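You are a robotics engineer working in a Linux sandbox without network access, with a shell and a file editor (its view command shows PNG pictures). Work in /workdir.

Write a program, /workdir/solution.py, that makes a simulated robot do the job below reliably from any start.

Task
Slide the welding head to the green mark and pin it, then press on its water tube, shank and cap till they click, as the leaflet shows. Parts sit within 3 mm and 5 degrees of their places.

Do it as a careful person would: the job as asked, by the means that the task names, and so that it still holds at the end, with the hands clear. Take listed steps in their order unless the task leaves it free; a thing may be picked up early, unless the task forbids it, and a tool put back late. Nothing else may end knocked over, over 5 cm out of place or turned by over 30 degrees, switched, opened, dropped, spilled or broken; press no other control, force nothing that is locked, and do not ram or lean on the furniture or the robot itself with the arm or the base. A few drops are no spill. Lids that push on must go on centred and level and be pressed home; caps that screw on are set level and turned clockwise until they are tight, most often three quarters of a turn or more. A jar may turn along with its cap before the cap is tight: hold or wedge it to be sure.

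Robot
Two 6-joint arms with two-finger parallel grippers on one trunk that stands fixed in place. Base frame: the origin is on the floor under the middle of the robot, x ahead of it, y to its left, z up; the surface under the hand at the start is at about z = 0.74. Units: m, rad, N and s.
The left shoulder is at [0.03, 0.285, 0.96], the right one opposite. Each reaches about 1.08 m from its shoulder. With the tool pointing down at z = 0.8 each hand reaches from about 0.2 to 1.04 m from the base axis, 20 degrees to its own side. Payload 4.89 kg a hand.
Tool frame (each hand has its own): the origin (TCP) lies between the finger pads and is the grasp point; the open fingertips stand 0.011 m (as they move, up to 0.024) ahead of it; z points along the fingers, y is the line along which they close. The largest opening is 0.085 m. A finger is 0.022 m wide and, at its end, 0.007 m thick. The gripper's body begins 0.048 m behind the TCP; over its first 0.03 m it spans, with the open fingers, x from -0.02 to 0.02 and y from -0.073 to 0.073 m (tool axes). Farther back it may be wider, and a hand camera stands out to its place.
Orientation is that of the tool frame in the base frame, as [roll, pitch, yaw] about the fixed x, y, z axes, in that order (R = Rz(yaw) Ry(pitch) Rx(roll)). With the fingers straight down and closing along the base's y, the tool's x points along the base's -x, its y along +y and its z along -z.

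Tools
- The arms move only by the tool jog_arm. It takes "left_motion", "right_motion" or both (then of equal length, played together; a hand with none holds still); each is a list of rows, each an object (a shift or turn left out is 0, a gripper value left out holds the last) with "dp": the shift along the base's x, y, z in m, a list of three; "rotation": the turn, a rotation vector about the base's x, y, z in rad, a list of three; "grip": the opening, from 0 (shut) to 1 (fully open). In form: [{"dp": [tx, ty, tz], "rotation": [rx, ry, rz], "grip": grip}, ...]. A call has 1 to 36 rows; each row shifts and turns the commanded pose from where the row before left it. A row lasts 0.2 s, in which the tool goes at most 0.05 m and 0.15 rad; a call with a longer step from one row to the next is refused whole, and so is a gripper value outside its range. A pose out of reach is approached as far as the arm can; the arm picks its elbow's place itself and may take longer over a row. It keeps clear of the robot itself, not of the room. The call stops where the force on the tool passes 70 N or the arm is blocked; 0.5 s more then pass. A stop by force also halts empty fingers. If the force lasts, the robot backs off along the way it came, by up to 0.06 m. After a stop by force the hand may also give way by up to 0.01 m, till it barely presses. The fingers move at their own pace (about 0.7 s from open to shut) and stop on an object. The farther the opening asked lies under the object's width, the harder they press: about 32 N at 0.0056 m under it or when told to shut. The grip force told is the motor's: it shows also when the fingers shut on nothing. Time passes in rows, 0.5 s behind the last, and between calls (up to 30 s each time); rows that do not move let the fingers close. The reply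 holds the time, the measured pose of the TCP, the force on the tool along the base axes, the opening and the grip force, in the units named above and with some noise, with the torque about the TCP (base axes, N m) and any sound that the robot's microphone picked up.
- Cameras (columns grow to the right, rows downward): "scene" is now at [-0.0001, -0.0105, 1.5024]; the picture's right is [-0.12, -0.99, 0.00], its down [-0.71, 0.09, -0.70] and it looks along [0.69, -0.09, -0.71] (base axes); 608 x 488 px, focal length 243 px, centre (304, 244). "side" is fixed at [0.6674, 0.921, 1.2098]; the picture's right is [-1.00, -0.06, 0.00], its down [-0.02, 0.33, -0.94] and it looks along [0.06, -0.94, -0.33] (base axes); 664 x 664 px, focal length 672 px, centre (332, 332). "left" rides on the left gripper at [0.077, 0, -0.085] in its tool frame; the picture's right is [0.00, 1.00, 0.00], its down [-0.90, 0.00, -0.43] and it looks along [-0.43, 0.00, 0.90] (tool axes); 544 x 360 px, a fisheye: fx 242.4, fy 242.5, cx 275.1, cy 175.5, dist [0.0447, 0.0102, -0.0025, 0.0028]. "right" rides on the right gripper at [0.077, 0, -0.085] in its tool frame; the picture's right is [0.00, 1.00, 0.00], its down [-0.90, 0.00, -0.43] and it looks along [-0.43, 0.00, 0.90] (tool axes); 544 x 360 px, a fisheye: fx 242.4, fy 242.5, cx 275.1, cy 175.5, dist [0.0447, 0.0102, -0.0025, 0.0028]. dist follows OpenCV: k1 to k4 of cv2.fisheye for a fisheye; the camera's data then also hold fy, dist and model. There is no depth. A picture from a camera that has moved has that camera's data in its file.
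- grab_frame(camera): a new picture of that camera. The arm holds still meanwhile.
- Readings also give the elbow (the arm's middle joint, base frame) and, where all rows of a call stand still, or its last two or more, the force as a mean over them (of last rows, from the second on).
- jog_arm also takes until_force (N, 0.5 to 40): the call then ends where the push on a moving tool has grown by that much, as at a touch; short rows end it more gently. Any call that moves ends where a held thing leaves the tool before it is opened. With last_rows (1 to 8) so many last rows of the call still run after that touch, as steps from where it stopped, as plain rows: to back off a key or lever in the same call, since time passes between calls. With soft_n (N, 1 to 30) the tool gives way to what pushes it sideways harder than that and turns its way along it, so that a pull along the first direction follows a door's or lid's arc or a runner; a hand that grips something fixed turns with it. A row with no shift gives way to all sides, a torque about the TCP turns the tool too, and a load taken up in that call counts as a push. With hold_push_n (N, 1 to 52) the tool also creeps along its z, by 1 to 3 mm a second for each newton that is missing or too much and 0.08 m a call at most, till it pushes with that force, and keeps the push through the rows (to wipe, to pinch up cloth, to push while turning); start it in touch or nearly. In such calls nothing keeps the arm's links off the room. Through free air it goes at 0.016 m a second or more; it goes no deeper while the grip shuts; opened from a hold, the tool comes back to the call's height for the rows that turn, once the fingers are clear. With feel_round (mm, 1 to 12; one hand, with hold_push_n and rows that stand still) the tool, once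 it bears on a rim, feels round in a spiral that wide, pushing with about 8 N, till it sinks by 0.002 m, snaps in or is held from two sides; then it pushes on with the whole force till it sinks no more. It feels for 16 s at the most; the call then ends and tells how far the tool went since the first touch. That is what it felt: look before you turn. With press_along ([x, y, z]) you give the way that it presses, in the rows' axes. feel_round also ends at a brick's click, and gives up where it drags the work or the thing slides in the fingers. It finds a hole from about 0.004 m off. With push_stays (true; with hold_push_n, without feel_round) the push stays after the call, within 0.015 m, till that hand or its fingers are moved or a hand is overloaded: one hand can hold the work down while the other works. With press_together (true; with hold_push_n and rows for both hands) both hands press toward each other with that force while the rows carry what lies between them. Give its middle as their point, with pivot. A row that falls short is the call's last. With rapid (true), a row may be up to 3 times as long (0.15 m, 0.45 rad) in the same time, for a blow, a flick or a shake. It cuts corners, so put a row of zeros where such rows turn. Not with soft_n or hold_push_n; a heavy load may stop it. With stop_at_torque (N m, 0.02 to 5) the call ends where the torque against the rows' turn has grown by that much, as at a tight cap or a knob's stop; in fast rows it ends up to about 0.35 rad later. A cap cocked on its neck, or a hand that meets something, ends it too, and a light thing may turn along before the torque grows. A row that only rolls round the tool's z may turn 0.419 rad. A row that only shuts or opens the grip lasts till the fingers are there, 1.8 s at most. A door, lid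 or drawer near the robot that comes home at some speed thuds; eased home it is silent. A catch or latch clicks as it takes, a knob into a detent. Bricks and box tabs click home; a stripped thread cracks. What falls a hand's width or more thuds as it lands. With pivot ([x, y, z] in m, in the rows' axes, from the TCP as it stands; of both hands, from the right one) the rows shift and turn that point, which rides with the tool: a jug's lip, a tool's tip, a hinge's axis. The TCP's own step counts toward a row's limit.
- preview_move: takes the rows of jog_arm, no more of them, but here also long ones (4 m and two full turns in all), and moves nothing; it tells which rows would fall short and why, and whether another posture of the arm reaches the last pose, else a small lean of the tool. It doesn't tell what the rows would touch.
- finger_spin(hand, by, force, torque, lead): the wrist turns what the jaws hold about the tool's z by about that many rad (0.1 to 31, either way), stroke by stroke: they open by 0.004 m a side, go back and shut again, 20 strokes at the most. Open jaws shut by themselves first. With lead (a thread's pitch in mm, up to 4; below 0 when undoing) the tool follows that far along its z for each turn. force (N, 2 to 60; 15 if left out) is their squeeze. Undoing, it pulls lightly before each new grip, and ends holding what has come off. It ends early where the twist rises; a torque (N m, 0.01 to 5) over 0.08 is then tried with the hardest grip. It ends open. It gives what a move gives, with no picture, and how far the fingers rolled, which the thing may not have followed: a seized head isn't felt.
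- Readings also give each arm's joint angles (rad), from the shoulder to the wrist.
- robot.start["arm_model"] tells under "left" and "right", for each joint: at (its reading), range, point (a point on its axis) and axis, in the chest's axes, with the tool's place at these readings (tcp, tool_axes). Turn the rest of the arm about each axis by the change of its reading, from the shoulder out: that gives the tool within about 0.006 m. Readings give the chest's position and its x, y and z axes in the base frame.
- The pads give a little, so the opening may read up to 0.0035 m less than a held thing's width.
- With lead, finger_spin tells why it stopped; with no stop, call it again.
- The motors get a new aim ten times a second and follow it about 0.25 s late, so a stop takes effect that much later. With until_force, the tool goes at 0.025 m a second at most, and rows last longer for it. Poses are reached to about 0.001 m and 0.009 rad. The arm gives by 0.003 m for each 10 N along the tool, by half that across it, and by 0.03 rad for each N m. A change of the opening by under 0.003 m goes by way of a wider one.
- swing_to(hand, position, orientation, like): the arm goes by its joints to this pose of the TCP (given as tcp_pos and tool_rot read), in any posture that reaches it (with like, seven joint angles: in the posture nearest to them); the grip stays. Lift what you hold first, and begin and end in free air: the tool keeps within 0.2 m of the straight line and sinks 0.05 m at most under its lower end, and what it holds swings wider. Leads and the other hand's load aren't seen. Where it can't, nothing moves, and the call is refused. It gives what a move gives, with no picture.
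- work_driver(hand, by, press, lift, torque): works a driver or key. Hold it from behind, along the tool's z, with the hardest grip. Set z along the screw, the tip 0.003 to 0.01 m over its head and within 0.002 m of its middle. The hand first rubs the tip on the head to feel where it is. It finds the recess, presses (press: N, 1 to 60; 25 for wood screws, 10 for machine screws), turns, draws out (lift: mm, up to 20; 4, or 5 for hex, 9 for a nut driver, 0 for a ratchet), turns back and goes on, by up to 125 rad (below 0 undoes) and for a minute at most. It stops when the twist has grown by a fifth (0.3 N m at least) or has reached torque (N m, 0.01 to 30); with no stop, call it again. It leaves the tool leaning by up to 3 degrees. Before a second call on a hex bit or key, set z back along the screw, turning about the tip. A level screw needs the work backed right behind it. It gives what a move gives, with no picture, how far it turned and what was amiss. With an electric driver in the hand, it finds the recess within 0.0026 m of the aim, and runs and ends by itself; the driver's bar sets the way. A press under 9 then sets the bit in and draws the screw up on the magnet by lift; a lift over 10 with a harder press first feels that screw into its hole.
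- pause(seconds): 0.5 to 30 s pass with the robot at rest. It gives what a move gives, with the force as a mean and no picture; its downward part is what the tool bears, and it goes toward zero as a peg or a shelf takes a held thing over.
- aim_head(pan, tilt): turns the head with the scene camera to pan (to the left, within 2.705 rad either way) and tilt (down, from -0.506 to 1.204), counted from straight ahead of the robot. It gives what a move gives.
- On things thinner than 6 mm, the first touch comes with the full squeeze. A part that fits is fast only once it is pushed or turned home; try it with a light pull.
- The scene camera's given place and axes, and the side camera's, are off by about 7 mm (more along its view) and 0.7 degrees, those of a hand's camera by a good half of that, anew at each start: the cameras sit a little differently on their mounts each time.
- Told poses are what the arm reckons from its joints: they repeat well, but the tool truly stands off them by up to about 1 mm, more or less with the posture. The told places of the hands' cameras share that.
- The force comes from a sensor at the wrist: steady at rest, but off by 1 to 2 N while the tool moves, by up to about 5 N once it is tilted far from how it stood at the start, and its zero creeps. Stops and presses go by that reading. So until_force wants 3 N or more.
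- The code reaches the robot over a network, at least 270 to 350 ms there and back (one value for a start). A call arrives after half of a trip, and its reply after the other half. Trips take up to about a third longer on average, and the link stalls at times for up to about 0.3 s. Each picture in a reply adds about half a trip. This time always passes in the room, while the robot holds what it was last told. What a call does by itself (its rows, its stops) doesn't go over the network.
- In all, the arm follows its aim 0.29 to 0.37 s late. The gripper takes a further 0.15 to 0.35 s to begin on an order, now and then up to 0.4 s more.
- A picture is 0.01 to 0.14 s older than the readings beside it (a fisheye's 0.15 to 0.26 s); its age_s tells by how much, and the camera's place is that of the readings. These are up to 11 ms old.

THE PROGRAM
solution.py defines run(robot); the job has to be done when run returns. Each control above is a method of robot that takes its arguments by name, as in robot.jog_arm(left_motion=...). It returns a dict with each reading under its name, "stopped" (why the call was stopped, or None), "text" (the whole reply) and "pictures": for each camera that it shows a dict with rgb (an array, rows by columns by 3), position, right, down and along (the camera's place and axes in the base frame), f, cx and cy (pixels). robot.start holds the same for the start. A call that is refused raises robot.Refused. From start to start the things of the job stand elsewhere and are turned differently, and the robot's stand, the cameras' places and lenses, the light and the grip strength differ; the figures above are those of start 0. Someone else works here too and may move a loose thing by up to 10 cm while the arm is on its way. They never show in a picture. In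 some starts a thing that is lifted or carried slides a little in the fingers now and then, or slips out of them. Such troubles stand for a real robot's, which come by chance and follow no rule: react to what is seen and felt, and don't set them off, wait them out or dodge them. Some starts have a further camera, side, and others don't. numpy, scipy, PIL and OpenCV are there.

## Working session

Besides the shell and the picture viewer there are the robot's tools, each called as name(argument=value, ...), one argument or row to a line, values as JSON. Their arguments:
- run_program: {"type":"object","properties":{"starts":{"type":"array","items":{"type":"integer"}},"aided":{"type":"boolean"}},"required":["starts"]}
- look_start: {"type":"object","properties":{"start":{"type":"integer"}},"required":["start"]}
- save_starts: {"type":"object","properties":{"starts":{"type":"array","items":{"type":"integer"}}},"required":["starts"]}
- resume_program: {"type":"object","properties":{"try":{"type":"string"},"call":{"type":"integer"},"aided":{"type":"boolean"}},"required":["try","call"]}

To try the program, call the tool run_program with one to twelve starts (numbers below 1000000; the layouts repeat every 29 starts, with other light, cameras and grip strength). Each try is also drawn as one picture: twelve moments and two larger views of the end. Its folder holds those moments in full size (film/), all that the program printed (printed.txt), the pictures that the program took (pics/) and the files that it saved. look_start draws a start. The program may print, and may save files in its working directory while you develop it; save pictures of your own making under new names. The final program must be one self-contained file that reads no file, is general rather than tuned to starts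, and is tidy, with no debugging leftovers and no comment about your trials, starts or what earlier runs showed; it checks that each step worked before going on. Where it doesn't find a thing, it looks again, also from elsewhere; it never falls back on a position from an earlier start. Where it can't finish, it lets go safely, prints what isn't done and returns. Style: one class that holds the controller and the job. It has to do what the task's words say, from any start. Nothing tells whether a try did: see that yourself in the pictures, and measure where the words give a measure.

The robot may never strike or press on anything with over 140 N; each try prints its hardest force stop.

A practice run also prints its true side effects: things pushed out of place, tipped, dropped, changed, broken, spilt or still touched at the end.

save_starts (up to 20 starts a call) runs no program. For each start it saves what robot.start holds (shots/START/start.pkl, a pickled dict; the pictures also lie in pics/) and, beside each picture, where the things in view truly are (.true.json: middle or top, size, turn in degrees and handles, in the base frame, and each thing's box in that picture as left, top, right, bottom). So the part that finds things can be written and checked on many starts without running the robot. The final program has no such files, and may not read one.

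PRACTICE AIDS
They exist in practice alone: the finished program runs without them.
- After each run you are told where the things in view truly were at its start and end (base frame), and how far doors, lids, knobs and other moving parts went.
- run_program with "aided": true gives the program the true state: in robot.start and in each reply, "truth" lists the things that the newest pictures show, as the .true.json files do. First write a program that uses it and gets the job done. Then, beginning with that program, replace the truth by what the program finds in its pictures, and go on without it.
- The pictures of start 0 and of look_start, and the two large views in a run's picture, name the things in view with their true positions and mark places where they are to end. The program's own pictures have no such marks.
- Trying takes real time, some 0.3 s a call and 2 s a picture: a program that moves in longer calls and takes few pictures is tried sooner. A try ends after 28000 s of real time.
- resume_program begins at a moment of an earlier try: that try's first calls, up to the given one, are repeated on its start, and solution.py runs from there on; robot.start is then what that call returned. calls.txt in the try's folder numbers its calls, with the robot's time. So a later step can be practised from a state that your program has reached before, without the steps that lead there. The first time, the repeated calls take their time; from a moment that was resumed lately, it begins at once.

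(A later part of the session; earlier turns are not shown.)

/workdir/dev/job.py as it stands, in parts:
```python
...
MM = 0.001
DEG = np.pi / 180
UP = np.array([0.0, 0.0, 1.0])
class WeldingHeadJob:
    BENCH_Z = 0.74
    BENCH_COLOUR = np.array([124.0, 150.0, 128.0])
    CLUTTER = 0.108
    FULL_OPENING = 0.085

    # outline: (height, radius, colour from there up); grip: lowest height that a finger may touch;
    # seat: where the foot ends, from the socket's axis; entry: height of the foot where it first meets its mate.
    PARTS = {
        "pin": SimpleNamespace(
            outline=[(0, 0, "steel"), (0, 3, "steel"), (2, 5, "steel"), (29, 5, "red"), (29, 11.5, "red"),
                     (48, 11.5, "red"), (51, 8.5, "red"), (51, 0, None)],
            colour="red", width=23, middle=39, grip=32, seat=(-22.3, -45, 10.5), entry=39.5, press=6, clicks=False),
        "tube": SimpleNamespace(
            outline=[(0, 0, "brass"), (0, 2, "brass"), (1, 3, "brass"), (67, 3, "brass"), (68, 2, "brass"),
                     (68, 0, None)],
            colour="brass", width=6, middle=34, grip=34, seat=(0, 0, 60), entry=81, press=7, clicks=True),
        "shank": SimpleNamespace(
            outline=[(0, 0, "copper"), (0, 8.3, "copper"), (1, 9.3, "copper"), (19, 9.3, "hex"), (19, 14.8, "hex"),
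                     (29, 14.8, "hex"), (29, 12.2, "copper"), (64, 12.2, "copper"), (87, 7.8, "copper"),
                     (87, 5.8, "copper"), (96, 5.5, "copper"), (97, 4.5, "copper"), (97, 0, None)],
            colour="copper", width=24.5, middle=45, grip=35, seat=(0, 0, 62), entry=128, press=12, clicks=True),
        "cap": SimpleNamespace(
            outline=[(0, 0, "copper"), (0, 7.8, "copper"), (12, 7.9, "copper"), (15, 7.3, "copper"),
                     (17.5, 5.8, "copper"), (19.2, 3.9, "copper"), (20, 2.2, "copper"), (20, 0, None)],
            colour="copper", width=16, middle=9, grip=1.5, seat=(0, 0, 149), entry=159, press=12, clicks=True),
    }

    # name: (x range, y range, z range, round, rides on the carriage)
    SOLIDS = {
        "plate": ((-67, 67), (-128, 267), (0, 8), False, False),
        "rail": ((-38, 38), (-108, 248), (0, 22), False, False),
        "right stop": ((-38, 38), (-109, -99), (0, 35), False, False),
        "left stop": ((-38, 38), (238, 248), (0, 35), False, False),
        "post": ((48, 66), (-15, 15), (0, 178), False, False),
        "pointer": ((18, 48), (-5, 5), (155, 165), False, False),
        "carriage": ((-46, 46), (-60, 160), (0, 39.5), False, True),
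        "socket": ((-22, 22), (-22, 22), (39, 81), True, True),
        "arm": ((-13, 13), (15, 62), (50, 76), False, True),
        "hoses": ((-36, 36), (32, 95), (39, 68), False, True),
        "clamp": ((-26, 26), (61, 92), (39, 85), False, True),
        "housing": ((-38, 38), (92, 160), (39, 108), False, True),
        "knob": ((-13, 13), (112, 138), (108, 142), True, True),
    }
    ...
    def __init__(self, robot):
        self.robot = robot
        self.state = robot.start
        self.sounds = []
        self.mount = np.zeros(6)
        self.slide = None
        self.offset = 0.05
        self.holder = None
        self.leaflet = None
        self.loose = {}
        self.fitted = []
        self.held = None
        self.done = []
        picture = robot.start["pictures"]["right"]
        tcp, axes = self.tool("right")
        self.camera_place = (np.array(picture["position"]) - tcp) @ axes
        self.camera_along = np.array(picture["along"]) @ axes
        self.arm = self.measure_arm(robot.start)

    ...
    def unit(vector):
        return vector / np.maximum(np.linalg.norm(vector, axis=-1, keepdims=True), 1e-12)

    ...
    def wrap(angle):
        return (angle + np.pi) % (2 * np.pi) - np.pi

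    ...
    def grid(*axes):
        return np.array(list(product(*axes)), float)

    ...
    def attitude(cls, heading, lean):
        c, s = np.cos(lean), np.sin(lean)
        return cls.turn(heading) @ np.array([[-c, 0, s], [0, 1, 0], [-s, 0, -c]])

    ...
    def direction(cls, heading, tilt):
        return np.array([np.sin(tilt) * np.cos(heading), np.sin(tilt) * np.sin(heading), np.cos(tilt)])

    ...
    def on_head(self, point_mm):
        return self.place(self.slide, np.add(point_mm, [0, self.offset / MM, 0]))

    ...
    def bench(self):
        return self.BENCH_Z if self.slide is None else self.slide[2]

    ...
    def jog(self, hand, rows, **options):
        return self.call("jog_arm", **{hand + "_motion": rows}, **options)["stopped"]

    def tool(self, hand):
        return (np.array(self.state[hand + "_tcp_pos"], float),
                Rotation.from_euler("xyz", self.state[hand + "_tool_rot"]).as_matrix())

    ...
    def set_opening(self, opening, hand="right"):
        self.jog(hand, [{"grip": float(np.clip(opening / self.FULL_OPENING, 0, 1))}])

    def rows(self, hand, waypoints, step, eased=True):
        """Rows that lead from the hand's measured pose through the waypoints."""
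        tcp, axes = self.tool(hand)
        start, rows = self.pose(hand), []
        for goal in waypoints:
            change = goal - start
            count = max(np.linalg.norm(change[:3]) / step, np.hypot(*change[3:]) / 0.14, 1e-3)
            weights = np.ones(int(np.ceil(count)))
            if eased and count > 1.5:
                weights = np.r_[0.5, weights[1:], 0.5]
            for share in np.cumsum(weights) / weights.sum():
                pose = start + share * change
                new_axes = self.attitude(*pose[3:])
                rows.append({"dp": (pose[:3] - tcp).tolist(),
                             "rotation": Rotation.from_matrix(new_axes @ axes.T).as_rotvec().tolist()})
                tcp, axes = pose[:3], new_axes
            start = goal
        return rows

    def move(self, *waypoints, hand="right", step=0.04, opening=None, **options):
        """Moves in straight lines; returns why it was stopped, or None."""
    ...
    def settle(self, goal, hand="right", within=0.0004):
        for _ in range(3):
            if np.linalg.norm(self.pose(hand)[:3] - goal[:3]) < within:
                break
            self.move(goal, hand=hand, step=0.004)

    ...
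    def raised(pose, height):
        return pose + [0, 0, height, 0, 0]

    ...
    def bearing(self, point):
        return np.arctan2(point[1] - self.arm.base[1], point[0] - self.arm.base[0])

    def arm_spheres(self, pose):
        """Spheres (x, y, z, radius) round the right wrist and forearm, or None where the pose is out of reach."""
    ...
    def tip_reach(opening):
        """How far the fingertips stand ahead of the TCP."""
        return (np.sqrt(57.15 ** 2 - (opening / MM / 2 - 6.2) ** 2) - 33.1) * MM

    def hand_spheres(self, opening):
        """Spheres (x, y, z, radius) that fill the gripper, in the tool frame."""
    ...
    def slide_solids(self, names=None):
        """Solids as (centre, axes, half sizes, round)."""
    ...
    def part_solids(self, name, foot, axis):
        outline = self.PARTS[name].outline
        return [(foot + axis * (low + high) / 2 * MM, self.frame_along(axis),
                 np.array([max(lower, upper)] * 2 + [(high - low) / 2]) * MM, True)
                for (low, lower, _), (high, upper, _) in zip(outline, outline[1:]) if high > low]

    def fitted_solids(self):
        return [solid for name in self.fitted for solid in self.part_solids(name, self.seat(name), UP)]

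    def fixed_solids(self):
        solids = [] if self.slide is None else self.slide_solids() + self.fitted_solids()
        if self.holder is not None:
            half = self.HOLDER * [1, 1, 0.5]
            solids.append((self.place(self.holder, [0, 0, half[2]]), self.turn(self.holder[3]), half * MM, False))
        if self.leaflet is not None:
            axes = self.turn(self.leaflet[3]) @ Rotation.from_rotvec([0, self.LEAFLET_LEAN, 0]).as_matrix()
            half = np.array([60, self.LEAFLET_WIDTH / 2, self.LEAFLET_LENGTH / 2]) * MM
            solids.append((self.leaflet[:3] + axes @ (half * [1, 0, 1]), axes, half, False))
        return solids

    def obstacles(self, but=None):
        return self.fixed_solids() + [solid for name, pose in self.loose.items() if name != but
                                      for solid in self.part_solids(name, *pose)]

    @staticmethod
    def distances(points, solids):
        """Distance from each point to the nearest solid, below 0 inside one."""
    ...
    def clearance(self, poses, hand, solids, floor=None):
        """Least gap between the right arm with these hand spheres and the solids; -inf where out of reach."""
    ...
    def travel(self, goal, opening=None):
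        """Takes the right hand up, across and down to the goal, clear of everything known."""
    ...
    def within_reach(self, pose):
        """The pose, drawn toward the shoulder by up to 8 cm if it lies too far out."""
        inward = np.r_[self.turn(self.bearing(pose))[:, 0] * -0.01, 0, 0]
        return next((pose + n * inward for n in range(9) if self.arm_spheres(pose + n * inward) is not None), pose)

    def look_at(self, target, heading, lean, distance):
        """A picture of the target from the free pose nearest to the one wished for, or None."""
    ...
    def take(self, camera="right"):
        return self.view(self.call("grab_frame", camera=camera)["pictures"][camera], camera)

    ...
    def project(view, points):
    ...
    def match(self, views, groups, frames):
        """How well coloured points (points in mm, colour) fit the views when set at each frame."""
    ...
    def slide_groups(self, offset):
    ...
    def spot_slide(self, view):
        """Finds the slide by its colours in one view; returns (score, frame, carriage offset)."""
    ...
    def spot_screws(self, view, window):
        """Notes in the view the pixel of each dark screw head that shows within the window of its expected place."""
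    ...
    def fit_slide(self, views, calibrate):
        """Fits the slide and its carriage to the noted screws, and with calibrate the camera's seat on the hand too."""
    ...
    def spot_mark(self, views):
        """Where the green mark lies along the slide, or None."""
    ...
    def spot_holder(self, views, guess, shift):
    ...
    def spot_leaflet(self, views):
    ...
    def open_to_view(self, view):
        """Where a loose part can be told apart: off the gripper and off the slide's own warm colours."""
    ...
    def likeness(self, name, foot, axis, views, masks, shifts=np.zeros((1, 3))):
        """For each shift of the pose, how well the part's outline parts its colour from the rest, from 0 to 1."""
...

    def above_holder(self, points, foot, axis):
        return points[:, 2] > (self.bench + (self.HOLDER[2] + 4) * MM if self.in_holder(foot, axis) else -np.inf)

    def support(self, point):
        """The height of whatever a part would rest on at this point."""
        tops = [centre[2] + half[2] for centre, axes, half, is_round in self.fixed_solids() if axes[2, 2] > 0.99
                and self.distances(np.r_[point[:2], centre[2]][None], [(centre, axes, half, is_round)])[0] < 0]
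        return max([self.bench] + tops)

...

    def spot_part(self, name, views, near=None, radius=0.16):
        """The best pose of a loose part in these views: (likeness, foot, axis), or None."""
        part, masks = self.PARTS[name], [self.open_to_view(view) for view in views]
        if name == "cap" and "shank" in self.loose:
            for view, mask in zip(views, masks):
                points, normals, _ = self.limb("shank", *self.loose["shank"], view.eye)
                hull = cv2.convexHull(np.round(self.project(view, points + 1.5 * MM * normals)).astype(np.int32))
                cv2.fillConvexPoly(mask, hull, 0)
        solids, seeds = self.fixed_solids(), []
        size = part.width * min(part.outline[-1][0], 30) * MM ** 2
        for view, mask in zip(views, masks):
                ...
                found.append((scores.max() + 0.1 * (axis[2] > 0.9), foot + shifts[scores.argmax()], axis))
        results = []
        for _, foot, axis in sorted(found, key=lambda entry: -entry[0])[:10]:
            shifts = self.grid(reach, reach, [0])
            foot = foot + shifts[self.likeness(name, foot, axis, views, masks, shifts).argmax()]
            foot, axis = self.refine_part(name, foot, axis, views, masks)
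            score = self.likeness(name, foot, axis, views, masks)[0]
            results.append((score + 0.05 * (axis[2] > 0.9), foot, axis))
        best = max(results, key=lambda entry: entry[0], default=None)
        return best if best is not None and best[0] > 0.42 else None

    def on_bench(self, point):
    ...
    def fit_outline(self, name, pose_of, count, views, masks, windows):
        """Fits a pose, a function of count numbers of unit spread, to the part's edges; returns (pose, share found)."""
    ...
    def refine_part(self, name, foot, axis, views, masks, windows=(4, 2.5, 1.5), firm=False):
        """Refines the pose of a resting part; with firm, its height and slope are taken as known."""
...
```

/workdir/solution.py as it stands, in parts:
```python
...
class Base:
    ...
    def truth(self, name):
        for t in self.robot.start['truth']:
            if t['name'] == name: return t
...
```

View /workdir/v/b.png

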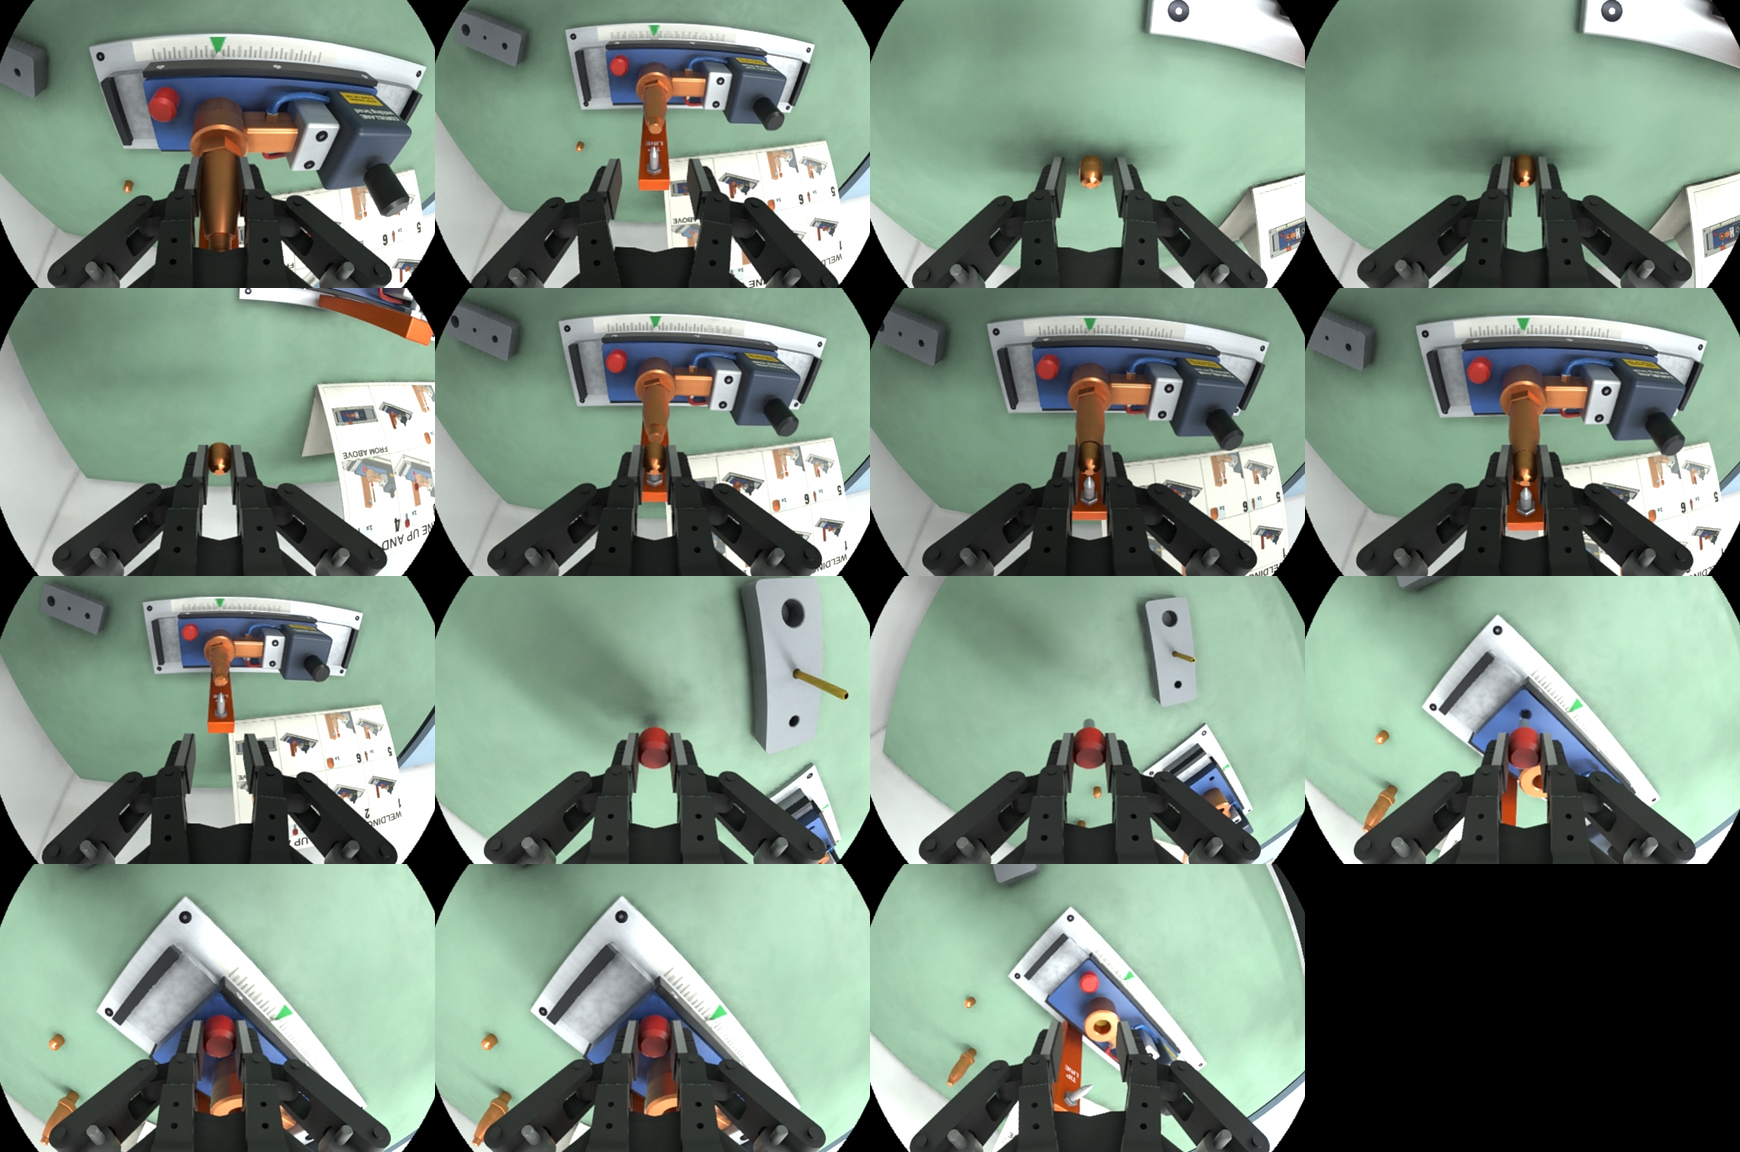

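```bash
cd /workdir/dev; cp job.py job_v0.py; python3 - <<'EOF'
s=open('job.py').read()
def rep(a,b,n=1):
    global s
    assert s.count(a)>=1,a
    if n==1: assert s.count(a)==1,(a,s.count(a))
    s=s.replace(a,b)
rep('''    # outline: (height, radius, colour from there up); grip: lowest height that a finger may touch;
''','''    # outline: (height, radius, colour from there up); grips: heights at which the fingertips may cross it;
''')
rep('middle=39, grip=32,','middle=39, grips=(34, 39),')
rep('middle=34, grip=34,','middle=34, grips=(38, 46, 54),')
rep('middle=45, grip=35,','middle=45, grips=(38, 46, 54),')
rep('middle=9, grip=1.5,','middle=9, grips=(4.5, 7),')
rep('''        self.loose = {}
''','''        self.keep_off = []
        self.loose = {}
''')
rep('''            start = goal
        return rows
''','''            rows.append({})
            start = goal
        return rows[:-1]
''')
rep('''        solids = [] if self.slide is None else self.slide_solids() + self.fitted_solids()
''','''        solids = self.slide_solids() + self.fitted_solids() + self.keep_off
''')
rep('''        "pointer": ((18''','''        "pointer": ((18''')
rep('''        return self.fixed_solids() + [solid for name, pose in self.loose.items() if name != but
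                                      for solid in self.part_solids(name, *pose)]
''','''        walls = [(self.place(self.slide, centre), self.turn(self.slide[3]), np.ones(3), False) for centre in self.WALLS]
        return self.fixed_solids() + walls + [solid for name, pose in self.loose.items() if name != but
                                              for solid in self.part_solids(name, *pose)]
''')
rep('''    MARK = ''','''    WALLS = [(1560, 0, 0), (0, -1630, 0)]
    MARK = ''')
rep('''    def spot_part(self, name, views, near=None, radius=0.16):
        """The best pose of a loose part in these views: (likeness, foot, axis), or None."""
''','''    def spot_part(self, name, views, near=None, radius=0.16):
        """Poses that a loose part may have in these views, as (likeness, foot, axis), the best first."""
''')
rep('''        best = max(results, key=lambda entry: entry[0], default=None)
        return best if best is not None and best[0] > 0.42 else None
''','''        return sorted((entry for entry in results if entry[0] > 0.42), key=lambda entry: -entry[0])
''')
s+='''
    def agreement(self, name, foot, axis, views):
        """The part's likeness in the view that shows it worst."""
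        return min(self.likeness(name, foot, axis, [view], [self.open_to_view(view)])[0] for view in views)

    def fit_in_hand(self, name, foot, axis, view, windows):
        """Fits the held part, given in the tool frame, which may have slid or turned between the pads."""
        tcp, axes = view.tool
        pivot = np.array([0, 0, 0.012])

        def in_tool(values):
            turn = Rotation.from_rotvec([values[4] * 0.5 * DEG, values[3] * 5 * DEG, 0])
            shift = values[0] * 4 * MM * axis + values[1] * 1.5 * MM * np.cross(axis, [0, 1, 0])
            return pivot + turn.apply(foot - pivot) + shift + [0, values[2] * 0.4 * MM, 0], turn.apply(axis)

        def pose_of(values):
            new_foot, new_axis = in_tool(values)
            return tcp + axes @ new_foot, axes @ new_axis

        (new_foot, new_axis), share = self.fit_outline(name, pose_of, 5, [view], [view.free], windows)
        return (new_foot - tcp) @ axes, new_axis @ axes, share

    # ---------------------------------------------------------------- looking round

    def find_slide(self):
        """Finds the slide from afar, then measures it and the right camera's seat on the hand from close by."""
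        pictures = self.robot.start["pictures"]
        views = [self.view(pictures[camera], camera) for camera in ("scene", "left", "right") if camera in pictures]
        self.park_left()
        score, frame, offset = max((self.spot_slide(view) for view in views), key=lambda found: found[0])
        for pan in (0.0, -0.5, 0.5):
            if score < 0.7:
                self.call("aim_head", pan=pan, tilt=0.8)
                views.append(self.take("scene"))
                score, frame, offset = max((score, frame, offset), self.spot_slide(views[-1]), key=lambda f: f[0])
        self.require(score > 0.5, "the welding head was not found")
        self.slide, self.offset = frame, offset
        self.update_leaflet(views)
        views = []
        for heading, lean, distance in ((0, 10, 0.36), (70, 10, 0.27), (-45, 20, 0.27), (20, 35, 0.24), (100, 20, 0.3),
                                        (-20, 10, 0.3), (45, 25, 0.3)):
            view = self.look_at(self.place(self.slide, [0, 40, 40]), self.slide[3] + heading * DEG, lean * DEG, distance)
            if view is None:
                continue
            if not views:
                score, frame, offset = self.spot_slide(view)
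                if score > 0.55 and np.linalg.norm((frame - self.slide)[:2]) < 0.1:
                    self.slide, self.offset = frame, offset
            views.append(view)
            error = self.calibrate(views)
            self.update_leaflet(views)
            if sum(len(view.screws) > 1 for view in views) >= 4 and error < 0.4:
                return views
        self.require(error < 0.6 and sum(len(view.screws) for view in views) > 8, "the slide could not be measured")
        return views

    def calibrate(self, views):
        for window in (14, 6, 2.5):
            self.guess_offset(views)
            for view in views:
                self.spot_screws(view, window)
            error = self.fit_slide(views, calibrate=True)
        return error

    def guess_offset(self, views):
        if not any(index > 3 for view in views for index in view.screws):
            offsets = np.arange(-0.04, 0.09, 0.002)
            scores = [self.match(views, self.slide_groups(offset), self.slide[None])[0] for offset in offsets]
            self.offset = offsets[np.argmax(scores)]

    def measure_slide(self, view):
        """Measures the slide and its carriage anew in one view; tells whether both showed."""
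        before = self.slide, self.offset
        for window in (6, 2.5):
            self.spot_screws(view, window)
            self.slide, self.offset = before
            error = self.fit_slide([view], calibrate=False)
        if error < 0.5 and len(view.screws) > 2 and min(view.screws) < 4 <= max(view.screws):
            return True
        self.slide, self.offset = before
        return False

    def update_leaflet(self, views):
        score, frame = self.spot_leaflet(views)
        if score > 0.6:
            self.leaflet = frame

    def update_holder(self, views, place):
        """Finds the holder near a place, or forgets one that is no longer there."""
        if self.holder is not None and np.linalg.norm((self.holder[:3] - place)[:2]) < 0.15:
            place = self.holder[:3]
        elif self.holder is not None:
            return
        score, frame = self.spot_holder(views, place, 0.13)
        if score > 0.7:
            self.holder = frame

    def search_places(self):
        """Places that together show the whole bench, those beside the slide's free end first."""
        return self.place(self.slide, [(-110, -220, 0), (130, -220, 0), (-170, -20, 0), (190, -60, 0), (0, -420, 0),
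                                       (270, -330, 0), (-230, -400, 0), (-170, 230, 0), (0, 420, 0), (120, 180, 0)])

    def overview(self, place):
        return self.look_at(place, self.bearing(place), 5 * DEG, 0.38)

    def survey(self, views):
        """Notes where the holder and the parts seem to be."""
        places = self.search_places()[:2]
        wide = [view for view in map(self.overview, places) if view is not None]
        score, frame = self.spot_holder(wide + views[:1], places.mean(axis=0), 0.3)
        if score > 0.7:
            self.holder = frame
        for name in self.PARTS:
            found = self.spot_part(name, wide + views[:2])
            if found:
                self.loose[name] = found[0][1:]

    def inspect(self, name, place):
        """Looks at a place from two sides and notes all that stands round it; tells whether the part is there."""
        views = [self.look_at(place, self.bearing(place) + turn * DEG, 12 * DEG, 0.23) for turn in (-35, 35)]
        views = [view for view in views if view is not None]
        if not views:
            return False
        self.update_holder(views, place)
        for other in [other for other in self.PARTS if other not in self.fitted]:
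            found = [(self.agreement(other, *entry[1:], views), *entry) for entry in self.spot_part(other, views, place)]
            found = [entry for entry in found if entry[0] > 0.5]
            if found:
                self.loose[other] = max(found, key=lambda entry: entry[0] + entry[1])[2:]
            elif other == name:
                self.loose.pop(name, None)
        return name in self.loose

    def middle(self, name, foot, axis):
        return foot + axis * self.PARTS[name].middle * MM

    def confirm(self, name, place):
        """Inspects a place, and again where the part shows well away from it."""
        for _ in range(3):
            if not self.inspect(name, place):
                return False
            place, before = self.middle(name, *self.loose[name]), place
            if np.linalg.norm(place - before) < 0.06:
                break
        return True

    def locate(self, name):
        """Finds a loose part: where it was last seen, else anywhere on the bench."""
        if name in self.loose and self.confirm(name, self.middle(name, *self.loose[name])):
            return True
        tried = []
        for place in self.search_places():
            view = self.overview(place)
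            for score, foot, axis in self.spot_part(name, [view]) if view is not None else []:
                point = self.middle(name, foot, axis)
                if score > 0.6 and all(np.linalg.norm(point - other) > 0.05 for other in tried):
                    tried.append(point)
                    if self.confirm(name, point):
                        return True
        return False

    # ---------------------------------------------------------------- sliding the head

    def park_left(self):
        pose = self.pose("left")
        height = max(pose[2], self.bench + 0.36)
        self.move(self.raised(pose, height - pose[2]), np.array([0.42, 0.5, height, 0, 0]), hand="left", step=0.045)

    def watch_carriage(self):
        """Measures the carriage from the side of the slide that the left hand leaves free."""
        self.keep_off = [(self.place(self.slide, [0, 150, 500]), np.eye(3), np.array([0.13, 0.13, 0.33]), True)]
        target, seen = self.on_head([0, 20, 70]), False
        for heading, lean in ((65, 15), (40, 20), (90, 20), (20, 25)):
            view = self.look_at(target, self.slide[3] + heading * DEG, lean * DEG, 0.3)
            seen = view is not None and self.measure_slide(view)
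            if view is not None and not seen:
                expected, view.screws = self.offset, {}
                self.guess_offset([view])
                seen = self.measure_slide(view)
                self.offset = self.offset if seen else expected
            if seen:
                break
        self.keep_off = []
        self.require(seen, "the welding head could not be seen")

    def slide_head(self, mark):
        """Takes the head by its knob to the mark."""
        self.watch_carriage()
        for _ in range(4):
            if abs(self.offset - mark) < 0.001:
                break
            knob = np.r_[self.on_head([0, 125, 144]), self.slide[3], 0]
            self.move(self.raised(knob, 0.12), self.raised(knob, 0.035), hand="left", opening=0.05)
            if not self.move(knob, hand="left", step=0.004, until_force=8):
                self.set_opening(0, "left")
                for lag in (0.0012, 0, 0) if 0.018 < self.opening("left") < 0.03 else ():
                    way = mark - self.offset + lag * np.sign(mark - self.offset)
                    start = self.pose("left")
                    self.move(start + np.r_[way * self.turn(self.slide[3])[:, 1], 0, 0], hand="left", step=0.004,
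                              until_force=20)
                    self.offset += (self.pose("left") - start)[:3] @ self.turn(self.slide[3])[:, 1]
                    if not self.measure_slide(self.take()) or abs(self.offset - mark) < 0.0005:
                        break
                self.set_opening(0.05, "left")
            self.move(self.raised(self.pose("left"), 0.14), hand="left")
            if not self.measure_slide(self.take()):
                self.watch_carriage()
        self.park_left()
        self.require(abs(self.offset - mark) < 0.002, "the welding head would not go to the mark")

    # ---------------------------------------------------------------- planning a grip

    def seat(self, name):
        return self.on_head(self.PARTS[name].seat)

    def held_part(self):
        tcp, axes = self.tool("right")
        return tcp + axes @ self.held[1], axes @ self.held[2]

    @staticmethod
    def upright_lean(axis):
        """The hand's lean at which a part held with this axis (tool frame) stands upright."""
        return np.arctan2(-axis[0], -axis[2])

    def holding(self, foot_in_tool, foot, heading, lean):
        """The hand's pose that brings a held part's foot to a point."""
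        return np.r_[foot - self.attitude(heading, lean) @ foot_in_tool, heading, lean]

    def grip_at(self, name, foot, axis, heading, lean, height):
        """The grip with the fingertips at this height of the part, or, with no height, round its middle."""
        part, axes = self.PARTS[name], self.attitude(heading, lean)
        tip, along = self.tip_reach(part.width * MM), axis @ axes
        corners = np.array([[-0.011, 0, tip], [0.011, 0, tip]])
        floor = min(self.support(self.middle(name, foot, axis)), foot[2]) + 0.001
        if height is None:
            tcp = self.middle(name, foot, axis) - axes @ [0, 0, tip - 0.01]
            tcp[2] += max(0, floor - (tcp + corners @ axes.T)[:, 2].min())
        else:
            crossing = foot + axis * height * MM
            edge = np.clip(0.015 * np.tan(self.upright_lean(along)), -0.008, 0.008)
            if lean < -DEG:
                edge = min(edge, (crossing[2] - floor) / np.sin(-lean) - 0.011)
            tcp = crossing - axes @ [edge, 0, tip]
        return SimpleNamespace(pose=np.r_[tcp, heading, lean], foot=(foot - tcp) @ axes, axis=along, height=height)

    def room_over(self, pose, opening, solids):
        """The least gap on the way straight down to a pose."""
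        if self.arm_spheres(pose) is None:
            return -np.inf
        poses = [self.within_reach(self.raised(pose, height)) for height in (0, 0.025, 0.06)]
        return self.clearance(poses, self.hand_spheres(opening), solids)

    @staticmethod
    def cheapest(options, extra_cost):
        """Of options (cost, ...), the one whose cost and extra cost are least: (sum, option), or None."""
        best = (np.inf, None)
        for option in sorted(options, key=lambda entry: entry[0]):
            if option[0] >= best[0]:
                break
            best = min(best, (option[0] + extra_cost(*option[1:]), option), key=lambda entry: entry[0])
        return best if best[1] is not None else None

    @staticmethod
    def tightness(gap, enough):
        return np.inf if gap < 0.0007 else 0.01 / min(gap, enough) - 0.01 / enough

    def plan_fitting(self, name, foot_in_tool, lean):
        """The best heading for fitting a part held so: (cost, heading), or None."""
        solids = self.slide_solids() + [solid for solid in self.obstacles(but=name)[len(self.SOLIDS):]
                                        if name == "pin" or np.linalg.norm((solid[0] - self.seat(name))[:2]) > 0.01]
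        opening, best = (self.PARTS[name].width + 10) * MM, 45 if name == "pin" else 0

        def extra_cost(heading):
            pose = self.holding(foot_in_tool, self.seat(name), heading, lean)
            return self.tightness(self.room_over(pose, opening, solids), 0.006)

        plan = self.cheapest([(abs(turn - best) / 60, self.slide[3] + turn * DEG) for turn in range(-40, 111, 5)],
                             extra_cost)
        return plan and (plan[0], plan[1][1])

    def plan_grip(self, name, foot, axis, direct=True):
        """The best grip on a loose part: one that it can be fitted from, or else one to lay it down anew with."""
        part, solids, ahead = self.PARTS[name], self.obstacles(but=name), self.bearing(foot)
        tilt, azimuth = np.arccos(np.clip(axis[2], -1, 1)), ahead + self.wrap(np.arctan2(axis[1], axis[0]) - ahead)
        if np.sin(tilt) < 0.1:
            stances = [(ahead + turn * DEG, np.pi * (axis[2] < 0)) for turn in range(-140, 141, 10)]
        else:
            stances = [(azimuth, tilt), (ahead + self.wrap(azimuth + np.pi - ahead), -tilt)]
        options = []
        for (heading, slope), (gap, cost) in product(stances, ((10, 0), (6, 0.5), (3.5, 1.5))):
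            cost += abs(heading - ahead) / 2
            if direct:
                leans = [(lean * DEG - slope, abs(lean - (50 if tilt > 1 else 20)) / 20) for lean in range(0, 71, 10)]
                options += [(cost + more + 0.4 * rank, heading, lean, height, gap) for lean, more in leans
                            for rank, height in enumerate(part.grips) if abs(lean) < 65 * DEG]
            else:
                leans = (45,) if abs(axis[2]) > 0.9 else (0, 15, 30)
                options += [(cost + lean / 20, heading, lean * DEG, None, gap) for lean in leans]
        fittings = {}

        def extra_cost(heading, lean, height, gap):
            grip = self.grip_at(name, foot, axis, heading, lean, height)
            key = round(self.upright_lean(grip.axis) / DEG / 5), height
            if direct and key not in fittings:
                fittings[key] = self.plan_fitting(name, grip.foot, self.upright_lean(grip.axis))
            if direct and fittings[key] is None:
                return np.inf
            room = self.room_over(grip.pose, (part.width + 2 * gap) * MM, solids)
            return self.tightness(room, 0.01) + (fittings[key][0] if direct else 0)

        plan = self.cheapest(options, extra_cost)
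        if plan is None:
            return None
        grip = self.grip_at(name, foot, axis, *plan[1][1:4])
        grip.opening, grip.cost = (part.width + 2 * plan[1][4]) * MM, plan[0]
        return grip

    # ---------------------------------------------------------------- picking and setting down

    def refresh_grip(self, name, grip, limit):
        """Follows the part with the planned grip by a new picture; None where it is not where it was."""
        view = self.take()
        foot, axis = self.refine_part(name, *self.loose[name], [view], [self.open_to_view(view)], firm=True)
        shift = self.middle(name, foot, axis) - self.middle(name, *self.loose[name])
        if self.agreement(name, foot, axis, [view]) < 0.35 or np.linalg.norm(shift) > limit:
            return None
        self.loose[name] = foot, axis
        return self.grip_at(name, foot, axis, *grip.pose[3:], grip.height)

    def pick(self, name, grip):
        """Takes a loose part and lifts it; tells whether it is in the hand."""
        above = self.within_reach(self.raised(grip.pose, self.bench + self.CLUTTER + 0.035 - grip.pose[2]))
        if not self.travel(above, grip.opening):
            return False
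        grip = self.refresh_grip(name, grip, 0.005)
        if grip is None:
            return False
        near = self.raised(grip.pose, 0.004)
        self.move(self.within_reach(self.raised(grip.pose, above[2] - grip.pose[2])), step=0.01)
        grip = self.refresh_grip(name, grip, 0.004) if self.descend(near, 0.005, 6) else None
        if grip is not None:
            self.descend(grip.pose, 0.001, 5)
            self.settle(np.r_[grip.pose[:2], max(grip.pose[2], self.pose()[2] - 0.0003), grip.pose[3:]])
            self.set_opening(0)
            foot, axis = self.loose[name]
            tcp, axes = self.tool("right")
            if abs(self.opening() - self.PARTS[name].width * MM) < 0.0035:
                self.held = name, (foot - tcp) @ axes * [1, 0, 1], self.unit(axis @ axes * [1, 0, 1])
                self.first_sight = self.fit_in_hand(*self.held, self.take(), (3, 1.5))
                self.move(self.raised(self.pose(), 0.025), step=0.006)
                return self.still_held()
            self.set_opening(self.opening() + 0.012)
        self.move(above, step=0.015)
        return False

    def still_held(self):
        if self.held and self.opening() < 0.6 * self.PARTS[self.held[0]].width * MM:
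            foot, _ = self.held_part()
            self.loose[self.held[0]] = np.r_[foot[:2], self.bench], UP
            self.held = None
        return self.held is not None

    def descend(self, goal, step, force):
        """Moves gently to the goal; tells whether it got there or met something."""
        for _ in range(5):
            before = self.pose()
            if not self.move(goal, step=step, until_force=force):
                return True
            if np.linalg.norm((self.pose() - before)[:3]) < 0.001 or (self.held and not self.still_held()):
                break
        return False

    def let_go(self):
        """Opens the fingers a little and takes the hand straight up."""
        self.set_opening(self.opening() + 0.011)
        self.held = None
        self.move(self.raised(self.pose(), 0.03), step=0.008)
        self.move(self.within_reach(self.raised(self.pose(), 0.05)), step=0.02)

    def set_down(self):
        """Stands or lays the held part on a free piece of the bench, so that it can be taken anew."""
        name, foot_in_tool, axis_in_tool = self.held
        part, solids = self.PARTS[name], self.obstacles(but=name)
        upright = self.upright_lean(axis_in_tool)
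        leans = [(self.wrap(upright - slope * DEG), slope) for slope in (0, 90, -90)]
        leans = [(lean, slope) for lean, slope in leans if abs(lean) < 65 * DEG]
        options = []
        for spot in self.place(self.slide, self.grid(range(-300, 101, 50), range(-350, 101, 50), [0])):
            room = self.distances(spot[None] + 0.01 * UP, solids)[0]
            if room > 0.06 and 0.42 < spot[0] < 0.85:
                options += [(0.3 / min(room, 0.14) + np.linalg.norm((spot - self.pose()[:3])[:2]) + abs(turn) / 200
                             + abs(slope) / 90, spot, self.bearing(spot) + turn * DEG, lean, slope)
                            for turn in range(-120, 121, 30) for lean, slope in leans]

        def resting(spot, heading, lean, slope):
            axis = self.direction(heading, slope * DEG)
            foot = spot + (UP * part.width / 2 * MM - axis * part.middle * MM if slope else 0)
            return foot, axis, self.holding(foot_in_tool, foot, heading, lean)

        def extra_cost(*option):
            foot, axis, pose = resting(*option)
            cost = self.tightness(self.room_over(pose, self.opening() + 0.011, solids), 0.02)
            grip = self.plan_grip(name, foot, axis) if cost < np.inf else None
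            return np.inf if grip is None else cost + max(grip.cost - 2, 0)

        plan = self.cheapest(options, extra_cost)
        if plan is not None:
            foot, axis, pose = resting(*plan[1][1:])
            self.travel(self.raised(pose, 0.04))
            if not self.still_held():
                return
            self.descend(self.raised(pose, -0.01), 0.002, 3)
        else:
            self.descend(self.raised(self.pose(), self.bench - self.pose()[2]), 0.003, 4)
        if self.still_held():
            self.loose[name] = self.held_part()
            self.let_go()

    # ---------------------------------------------------------------- fitting

    def check_in_hand(self, view):
        """Follows a part that has slid between the pads; tells whether its pose in the hand is known."""
        name, foot, axis = self.held
        first_foot, first_axis, first_share = self.first_sight
        fits = [self.fit_in_hand(name, first_foot + slid * MM * first_axis, first_axis, view, (5, 3, 1.5))
                for slid in (0, -4, -8, 4)]
        new_foot, new_axis, share = max(fits, key=lambda fit: fit[2] + 0.05 * (fit is fits[0]))
        if share < 0.5 * first_share:
            return False
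        tcp, axes = view.tool
        length = self.PARTS[name].outline[-1][0] * MM
        ends = [self.project(view, tcp + np.array([point, point + along * length]) @ axes.T)
                for point, along in ((first_foot, first_axis), (new_foot, new_axis))]
        if np.abs(ends[1] - ends[0]).max() > 1.2:
            self.held = name, foot + new_foot - first_foot, self.unit((axis + new_axis - first_axis) * [1, 0, 1])
            self.first_sight = new_foot, new_axis, first_share
        return True

    def aim_part(self):
        """Brings the held part over its seat by way of a last look beside the slide; tells whether it got there."""
        name = self.held[0]
        part = self.PARTS[name]
        for looked in (False, True):
            lean = self.upright_lean(self.held[2])
            plan = self.plan_fitting(name, self.held[1], lean)
            if plan is None:
                return False
            height = max(part.entry * MM + 0.025, 0 if looked else self.CLUTTER + 0.01)
            point = self.on_head([part.seat[0], part.seat[1] if looked else -95, height / MM])
            arrived = self.travel(self.holding(self.held[1], point, plan[1], lean))
            if not self.still_held() or not arrived:
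                return False
            if not looked:
                view = self.take()
                self.measure_slide(view)
                if not self.check_in_hand(view):
                    return False
        start = self.holding(self.held[1], self.on_head([*part.seat[:2], part.entry + 3]), plan[1], lean)
        if self.descend(start, 0.003, 4):
            self.settle(start, within=0.0003)
        return self.still_held()

    def press(self, force, rows=6, **options):
        self.jog("right", [{}] * rows, hold_push_n=force, press_along=[0, 0, -1], **options)

    def clicked(self):
        return self.sounds[-1:] == ["snap"]

    def push_home(self):
        """Lowers the held part into its seat, feeling for the way where it catches; tells whether it is home."""
        name = self.held[0]
        part, self.sounds = self.PARTS[name], []

        def height():
            return self.held_part()[0][2] - self.seat(name)[2]

        for _ in range(4):
            if height() > 0.012:
                if self.descend(self.raised(self.pose(), 0.008 - height()), 0.002, 4):
                    self.descend(self.raised(self.pose(), -0.02), 0.001, 4)
            else:
                self.descend(self.raised(self.pose(), -0.02), 0.001, 4)
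            if not self.still_held():
                return False
            if self.clicked() or height() < 0.005:
                self.press(5 if self.clicked() else part.press)
                if self.clicked() or not part.clicks:
                    return True
            self.press(8, 5, feel_round=4)
            if self.clicked():
                return True
        return False

    def press_top(self, name):
        """Presses a part that stands on its seat with the shut fingertips."""
        part = self.PARTS[name]
        top = self.seat(name) + UP * part.outline[-1][0] * MM
        tip, hand = np.array([0, 0, self.tip_reach(0)]), self.hand_spheres(0)
        solids = self.slide_solids()
        options = [(lean / 10 + abs(turn) / 60, self.holding(tip, top, self.slide[3] + turn * DEG, lean * DEG))
                   for lean in range(0, 36, 5) for turn in range(-30, 91, 15)]
        plan = self.cheapest(options, lambda pose: self.tightness(self.clearance([pose], hand, solids), 0.006))
        if plan is not None and self.travel(self.raised(plan[1][1], 0.03), 0.0):
            if not self.descend(self.raised(plan[1][1], -0.003), 0.001, 4):
                self.press(part.press + 4, 8)
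            self.move(self.raised(self.pose(), 0.05), step=0.01)

    def seen_on_seat(self, name):
        """How far over its seat the part shows, or None where it does not stand there."""
        part, seat = self.PARTS[name], self.seat(name)
        hidden = seat[2] + {"pin": 0.031, "tube": 0.027, "shank": 0.031, "cap": 0.003}[name]
        for heading in (45, -40, 80):
            view = self.look_at(self.middle(name, seat, UP), self.slide[3] + heading * DEG, 25 * DEG, 0.2)
            if view is None:
                continue
            self.hidden_below = hidden
            rises = np.arange(-0.002, 0.0121, 0.0005)
            scores = self.likeness(name, seat, UP, [view], [view.free], np.outer(rises, UP))
            self.hidden_below = None
            if scores.max() > 0.5:
                return rises[scores > scores.max() - 0.02].mean()
        return None

    def fit_part(self, name):
        """One go at taking a part to its seat; tells whether it sits there."""
        self.require(self.locate(name), f"the {name} was not found")
        grip = self.plan_grip(name, *self.loose[name])
        turn_over = grip is None
        if turn_over:
            grip = self.plan_grip(name, *self.loose[name], direct=False)
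            self.require(grip is not None, f"there is no room to take the {name}")
        if not self.pick(name, grip):
            return False
        del self.loose[name]
        for _ in range(0 if turn_over else 3):
            if not self.aim_part():
                break
            if self.push_home():
                self.let_go()
                return self.secure(name)
            if not self.still_held():
                break
            self.move(self.raised(self.pose(), self.on_head([0, 0, self.PARTS[name].entry + 15])[2]
                                  - self.held_part()[0][2]), step=0.005)
        if self.still_held():
            self.set_down()
        return False

    def secure(self, name):
        """Checks a part on its seat, and presses it from above until it is home."""
        for _ in range(3):
            self.fitted.append(name)
            rise = self.seen_on_seat(name)
            if rise is not None and rise < 0.003 and (self.clicked() or not self.PARTS[name].clicks):
                return True
            if rise is not None:
                self.press_top(name)
            self.fitted.pop()
            if rise is None:
                break
        return False

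    # ---------------------------------------------------------------- the job

    @staticmethod
    def require(condition, complaint):
        if not condition:
            raise RuntimeError(complaint)

    def work(self):
        views = self.find_slide()
        mark = self.spot_mark(views)
        self.require(mark is not None, "the green mark was not found")
        self.survey(views)
        self.slide_head(mark)
        self.done.append("head")
        for name in self.PARTS:
            self.require(any(self.fit_part(name) for _ in range(6)), f"the {name} would not go home")
            self.done.append(name)

    def stand_clear(self):
        if self.held:
            self.set_down()
        if self.slide is not None:
            self.travel(np.array([0.45, -0.3, self.bench + 0.33, 0, 0]), self.FULL_OPENING)

    def run(self):
        try:
            self.work()
            print("Done: the head is pinned at the mark, and tube, shank and cap have clicked home.")
        except (RuntimeError, self.robot.Refused) as trouble:
            left = [step for step in ("head", *self.PARTS) if step not in self.done]
            print(f"Stopped: {trouble}. Not done: {', '.join(left)}.")
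        self.stand_clear()


def run(robot):
    WeldingHeadJob(robot).run()
'''
rep('''        self.held = None
        self.done = []
''','''        self.held = None
        self.first_sight = None
        self.hidden_below = None
        self.done = []
''')
rep('''    def above_holder(self, points, foot, axis):
''','''    def above_holder(self, points, foot, axis):
        if self.hidden_below is not None:
            return points[:, 2] > self.hidden_below
''')
open('job.py','w').write(s)
EOF
cat > hook.py <<'EOF'


import pickle, time, traceback
np.set_printoptions(precision=4, suppress=True, linewidth=200)
NAMES = {'pin': 'locking pin', 'tube': 'brass water tube', 'shank': 'copper shank', 'cap': 'copper tip cap', 'head': 'welding head', 'holder': 'grey parts holder', 'leaflet': 'leaflet'}


class Dev(WeldingHeadJob):
    n = 0; depth = 0; truth = {}; ncall = 0
    def log(self, *a):
        print('%6.1f c%d' % (self.state['time'], self.ncall), ' ' * self.depth, *a, flush=True)
    def call(self, control, **kw):
        r = super().call(control, **kw)
        self.ncall += 1
        for t in r.get('truth') or []:
            old = self.truth.get(t['name'])
            if old and 'tilt' in t and (np.abs(np.subtract(old['centre'], t['centre'])).max() > 0.003 or abs(old['tilt'] - t['tilt']) > 3) and not (self.held and NAMES[self.held[0]] == t['name']):
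                self.log('TRUTH moved', t['name'], old['centre'], '->', t['centre'], t['tilt'], t['yaw'])
            self.truth[t['name']] = t
        extra = [l for l in r['text'].split('\n') if l and not l.startswith(('left_', 'right_', 'chest', 'head', 'time', 'left joints', 'right joints', 'picture', 'camera', 'truth'))]
        extra = [l.split(';')[0].replace('(right hand)', '').replace('the force on the tool changed by as much as was asked', 'TOUCH')[:150] for l in extra]
        if control != 'grab_frame' and (extra or 'hold_push_n' in kw):
            self.log('.', {k: v for k, v in kw.items() if 'motion' not in k and k != 'press_along'}, extra, 'F', self.state['right_force'], 'w', self.opening(), self.rel())
        if control == 'grab_frame':
            self.n += 1
            keep = {k: v for k, v in vars(self).items() if k not in ('robot', 'state', 'truth')}
            pickle.dump({'pic': r['pictures'][kw['camera']], 'r': {k: v for k, v in self.state.items() if k != 'pictures'}, 'job': keep, 'truth': dict(self.truth)}, open('snap_%03d_%s.pkl' % (self.n, kw['camera']), 'wb'))
            t = self.truth.get(NAMES[self.held[0]]) if self.held else None
            if t:
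                f, a = self.held_part(); c = f + a * self.PARTS[self.held[0]].outline[-1][0] / 2000
                self.log('pic', self.n, 'held centre true-believed', ((t['centre'] - c) * 1000).round(1), 'tilt', t['tilt'], '%.1f' % (np.arccos(min(a[2], 1)) / DEG))
        return r
    def rel(self):
        return '' if not self.held else 'foot-seat %s' % ((self.held_part()[0] - self.seat(self.held[0])) * 1000).round(1)
    def where(self):
        out = []
        for n, (f, a) in self.loose.items():
            c = f + a * self.PARTS[n].outline[-1][0] / 2000; t = self.truth.get(NAMES[n])
            out.append('%s %s t%.0f%s' % (n, c.round(3), np.arccos(min(a[2], 1)) / DEG, '' if not t else ' err %s t%d' % (((c - t['centre']) * 1000).round(1), t['tilt'])))
        return ' | '.join(out) + ' holder %s' % self.holder


def _wrap(name, show=None):
    def f(self, *a, **k):
        t = time.process_time(); self.depth += 1
        try: r = getattr(WeldingHeadJob, name)(self, *a, **k)
        finally: self.depth -= 1
        txt = show(self, r, *a) if show else r
        if txt is not False or not show: self.log(name, [x for x in a if isinstance(x, str)], '->', txt, '(pic %d, cpu %.1f)' % (self.n, time.process_time() - t))
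        return r
    setattr(Dev, name, f)

_wrap('find_slide', lambda j, r: ([list(v.screws) for v in r], j.slide, round(j.offset, 4), j.mount * 1000, 'leaflet', j.leaflet))
_wrap('spot_mark'); _wrap('survey', lambda j, r, *a: j.where())
_wrap('measure_slide', lambda j, r, v: (r, list(v.screws), j.slide, round(j.offset, 4)))
_wrap('slide_head', lambda j, r, m: j.truth.get('welding head', {}).get('now'))
_wrap('inspect', lambda j, r, *a: (r, j.where()))
_wrap('look_at', lambda j, r, *a: 'NO VIEW %s' % (a,) if r is None else False)
_wrap('travel', lambda j, r, *a: 'FAILED %s at %s' % (a[0], j.pose()) if not r else False)
_wrap('plan_grip', lambda j, r, *a: False if j.held else None if r is None else 'head %.0f lean %.0f h %s open %.0f cost %.1f' % (r.pose[3] / DEG, r.pose[4] / DEG, r.height, r.opening * 1000, r.cost))
_wrap('refresh_grip', lambda j, r, n, g, l: None if r is None else 'shift %s' % ((r.pose - g.pose)[:3] * 1000).round(1))
_wrap('pick', lambda j, r, *a: (r, j.opening(), j.state['right_finger_force'], j.held and j.held[1] * 1000))
_wrap('fit_in_hand', lambda j, r, n, f, a, v, w: 'd %s lean %.1f share %.2f' % (((r[0] - j.held[1]) * 1000).round(1), (j.upright_lean(r[1]) - j.upright_lean(j.held[2])) / DEG, r[2]) if len(w) == 2 else False)
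_wrap('check_in_hand', lambda j, r, v: (r, j.held[1] * 1000, round(j.upright_lean(j.held[2]) / DEG, 1)))
_wrap('aim_part', lambda j, r: (r, j.rel(), (j.pose()[3:] / DEG).round()))
_wrap('push_home', lambda j, r: (r, j.rel()))
for _n in ('seen_on_seat', 'press_top', 'set_down', 'secure', 'fit_part'): _wrap(_n)


def run(robot):
    j = Dev(robot)
    j.truth = {t['name']: t for t in robot.start.get('truth') or []}
    try: j.run()
    except Exception: traceback.print_exc(); print(traceback.format_exc())
EOF
cat > mk.sh <<'EOF'
#!/bin/sh
cd /workdir; if [ "$1" = final ]; then cp dev/job.py solution.py; else cat dev/job.py dev/hook.py $1 > solution.py; fi; python3 -m py_compile solution.py && wc -l solution.py
EOF
chmod +x mk.sh; ./mk.sh
```

```text
1542 solution.py
```

run_program(
  starts=[28],
  aided=true,
)

```text
start 28: the program ran to its end; ended at 19 s after 5 calls; force stops 0; side effects: none; picture: runs/012_start28/film.png
truly, at the start (base frame, m): locking pin middle [0.593, -0.257, 0.765], turned -105.0 degrees; brass water tube middle [0.479, -0.218, 0.78], turned -121.0 degrees; copper shank middle [0.826, -0.047, 0.788], turned -44.0 degrees; copper tip cap middle [0.723, -0.105, 0.75], turned -148.0 degrees; welding head middle [0.565, 0.175, 0.792], slid to 0.0 (shut 0.0, open 0.05); grey parts holder middle [0.479, -0.218, 0.752], turned -121.0 degrees; leaflet middle [0.832, 0.286, 0.873], turned -83.0 degrees
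truly, at the end (base frame, m): locking pin middle [0.593, -0.257, 0.765], turned -105.0 degrees; brass water tube middle [0.479, -0.218, 0.78], turned -121.0 degrees; copper shank middle [0.826, -0.047, 0.788], turned -44.0 degrees; copper tip cap middle [0.723, -0.105, 0.75], turned -148.0 degrees; grey parts holder middle [0.479, -0.218, 0.752], turned -121.0 degrees
truly, parts that move: welding head slides from 0 (shut) to 50 (open) mm: 0 at the start, 0 to 0 on the way, 0 at the end
   9.5 c3   look_at [] -> NO VIEW (array([0.5662, 0.0943, 0.7799]), np.float64(1.2233627483416536), 0.17453292519943295, 0.27) (pic 1, cpu 0.5)
   9.5 c3   look_at [] -> NO VIEW (array([0.5662, 0.0943, 0.7799]), np.float64(-0.7837658914518253), 0.3490658503988659, 0.27) (pic 1, cpu 0.3)
   9.5 c3   look_at [] -> NO VIEW (array([0.5662, 0.0943, 0.7799]), np.float64(0.3506981223444889), 0.6108652381980153, 0.24) (pic 1, cpu 0.4)
   9.5 c3   look_at [] -> NO VIEW (array([0.5662, 0.0943, 0.7799]), np.float64(1.7469615239399525), 0.3490658503988659, 0.3) (pic 1, cpu 0.4)
   9.5 c3   look_at [] -> NO VIEW (array([0.5662, 0.0943, 0.7799]), np.float64(-0.3474335784532429), 0.17453292519943295, 0.3) (pic 1, cpu 0.4)
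   9.5 c3   look_at [] -> NO VIEW (array([0.5662, 0.0943, 0.7799]), np.float64(0.7870304353430713), 0.4363323129985824, 0.3) (pic 1, cpu 0.4)
Stopped: the slide could not be measured. Not done: head, pin, tube, shank, cap.
```

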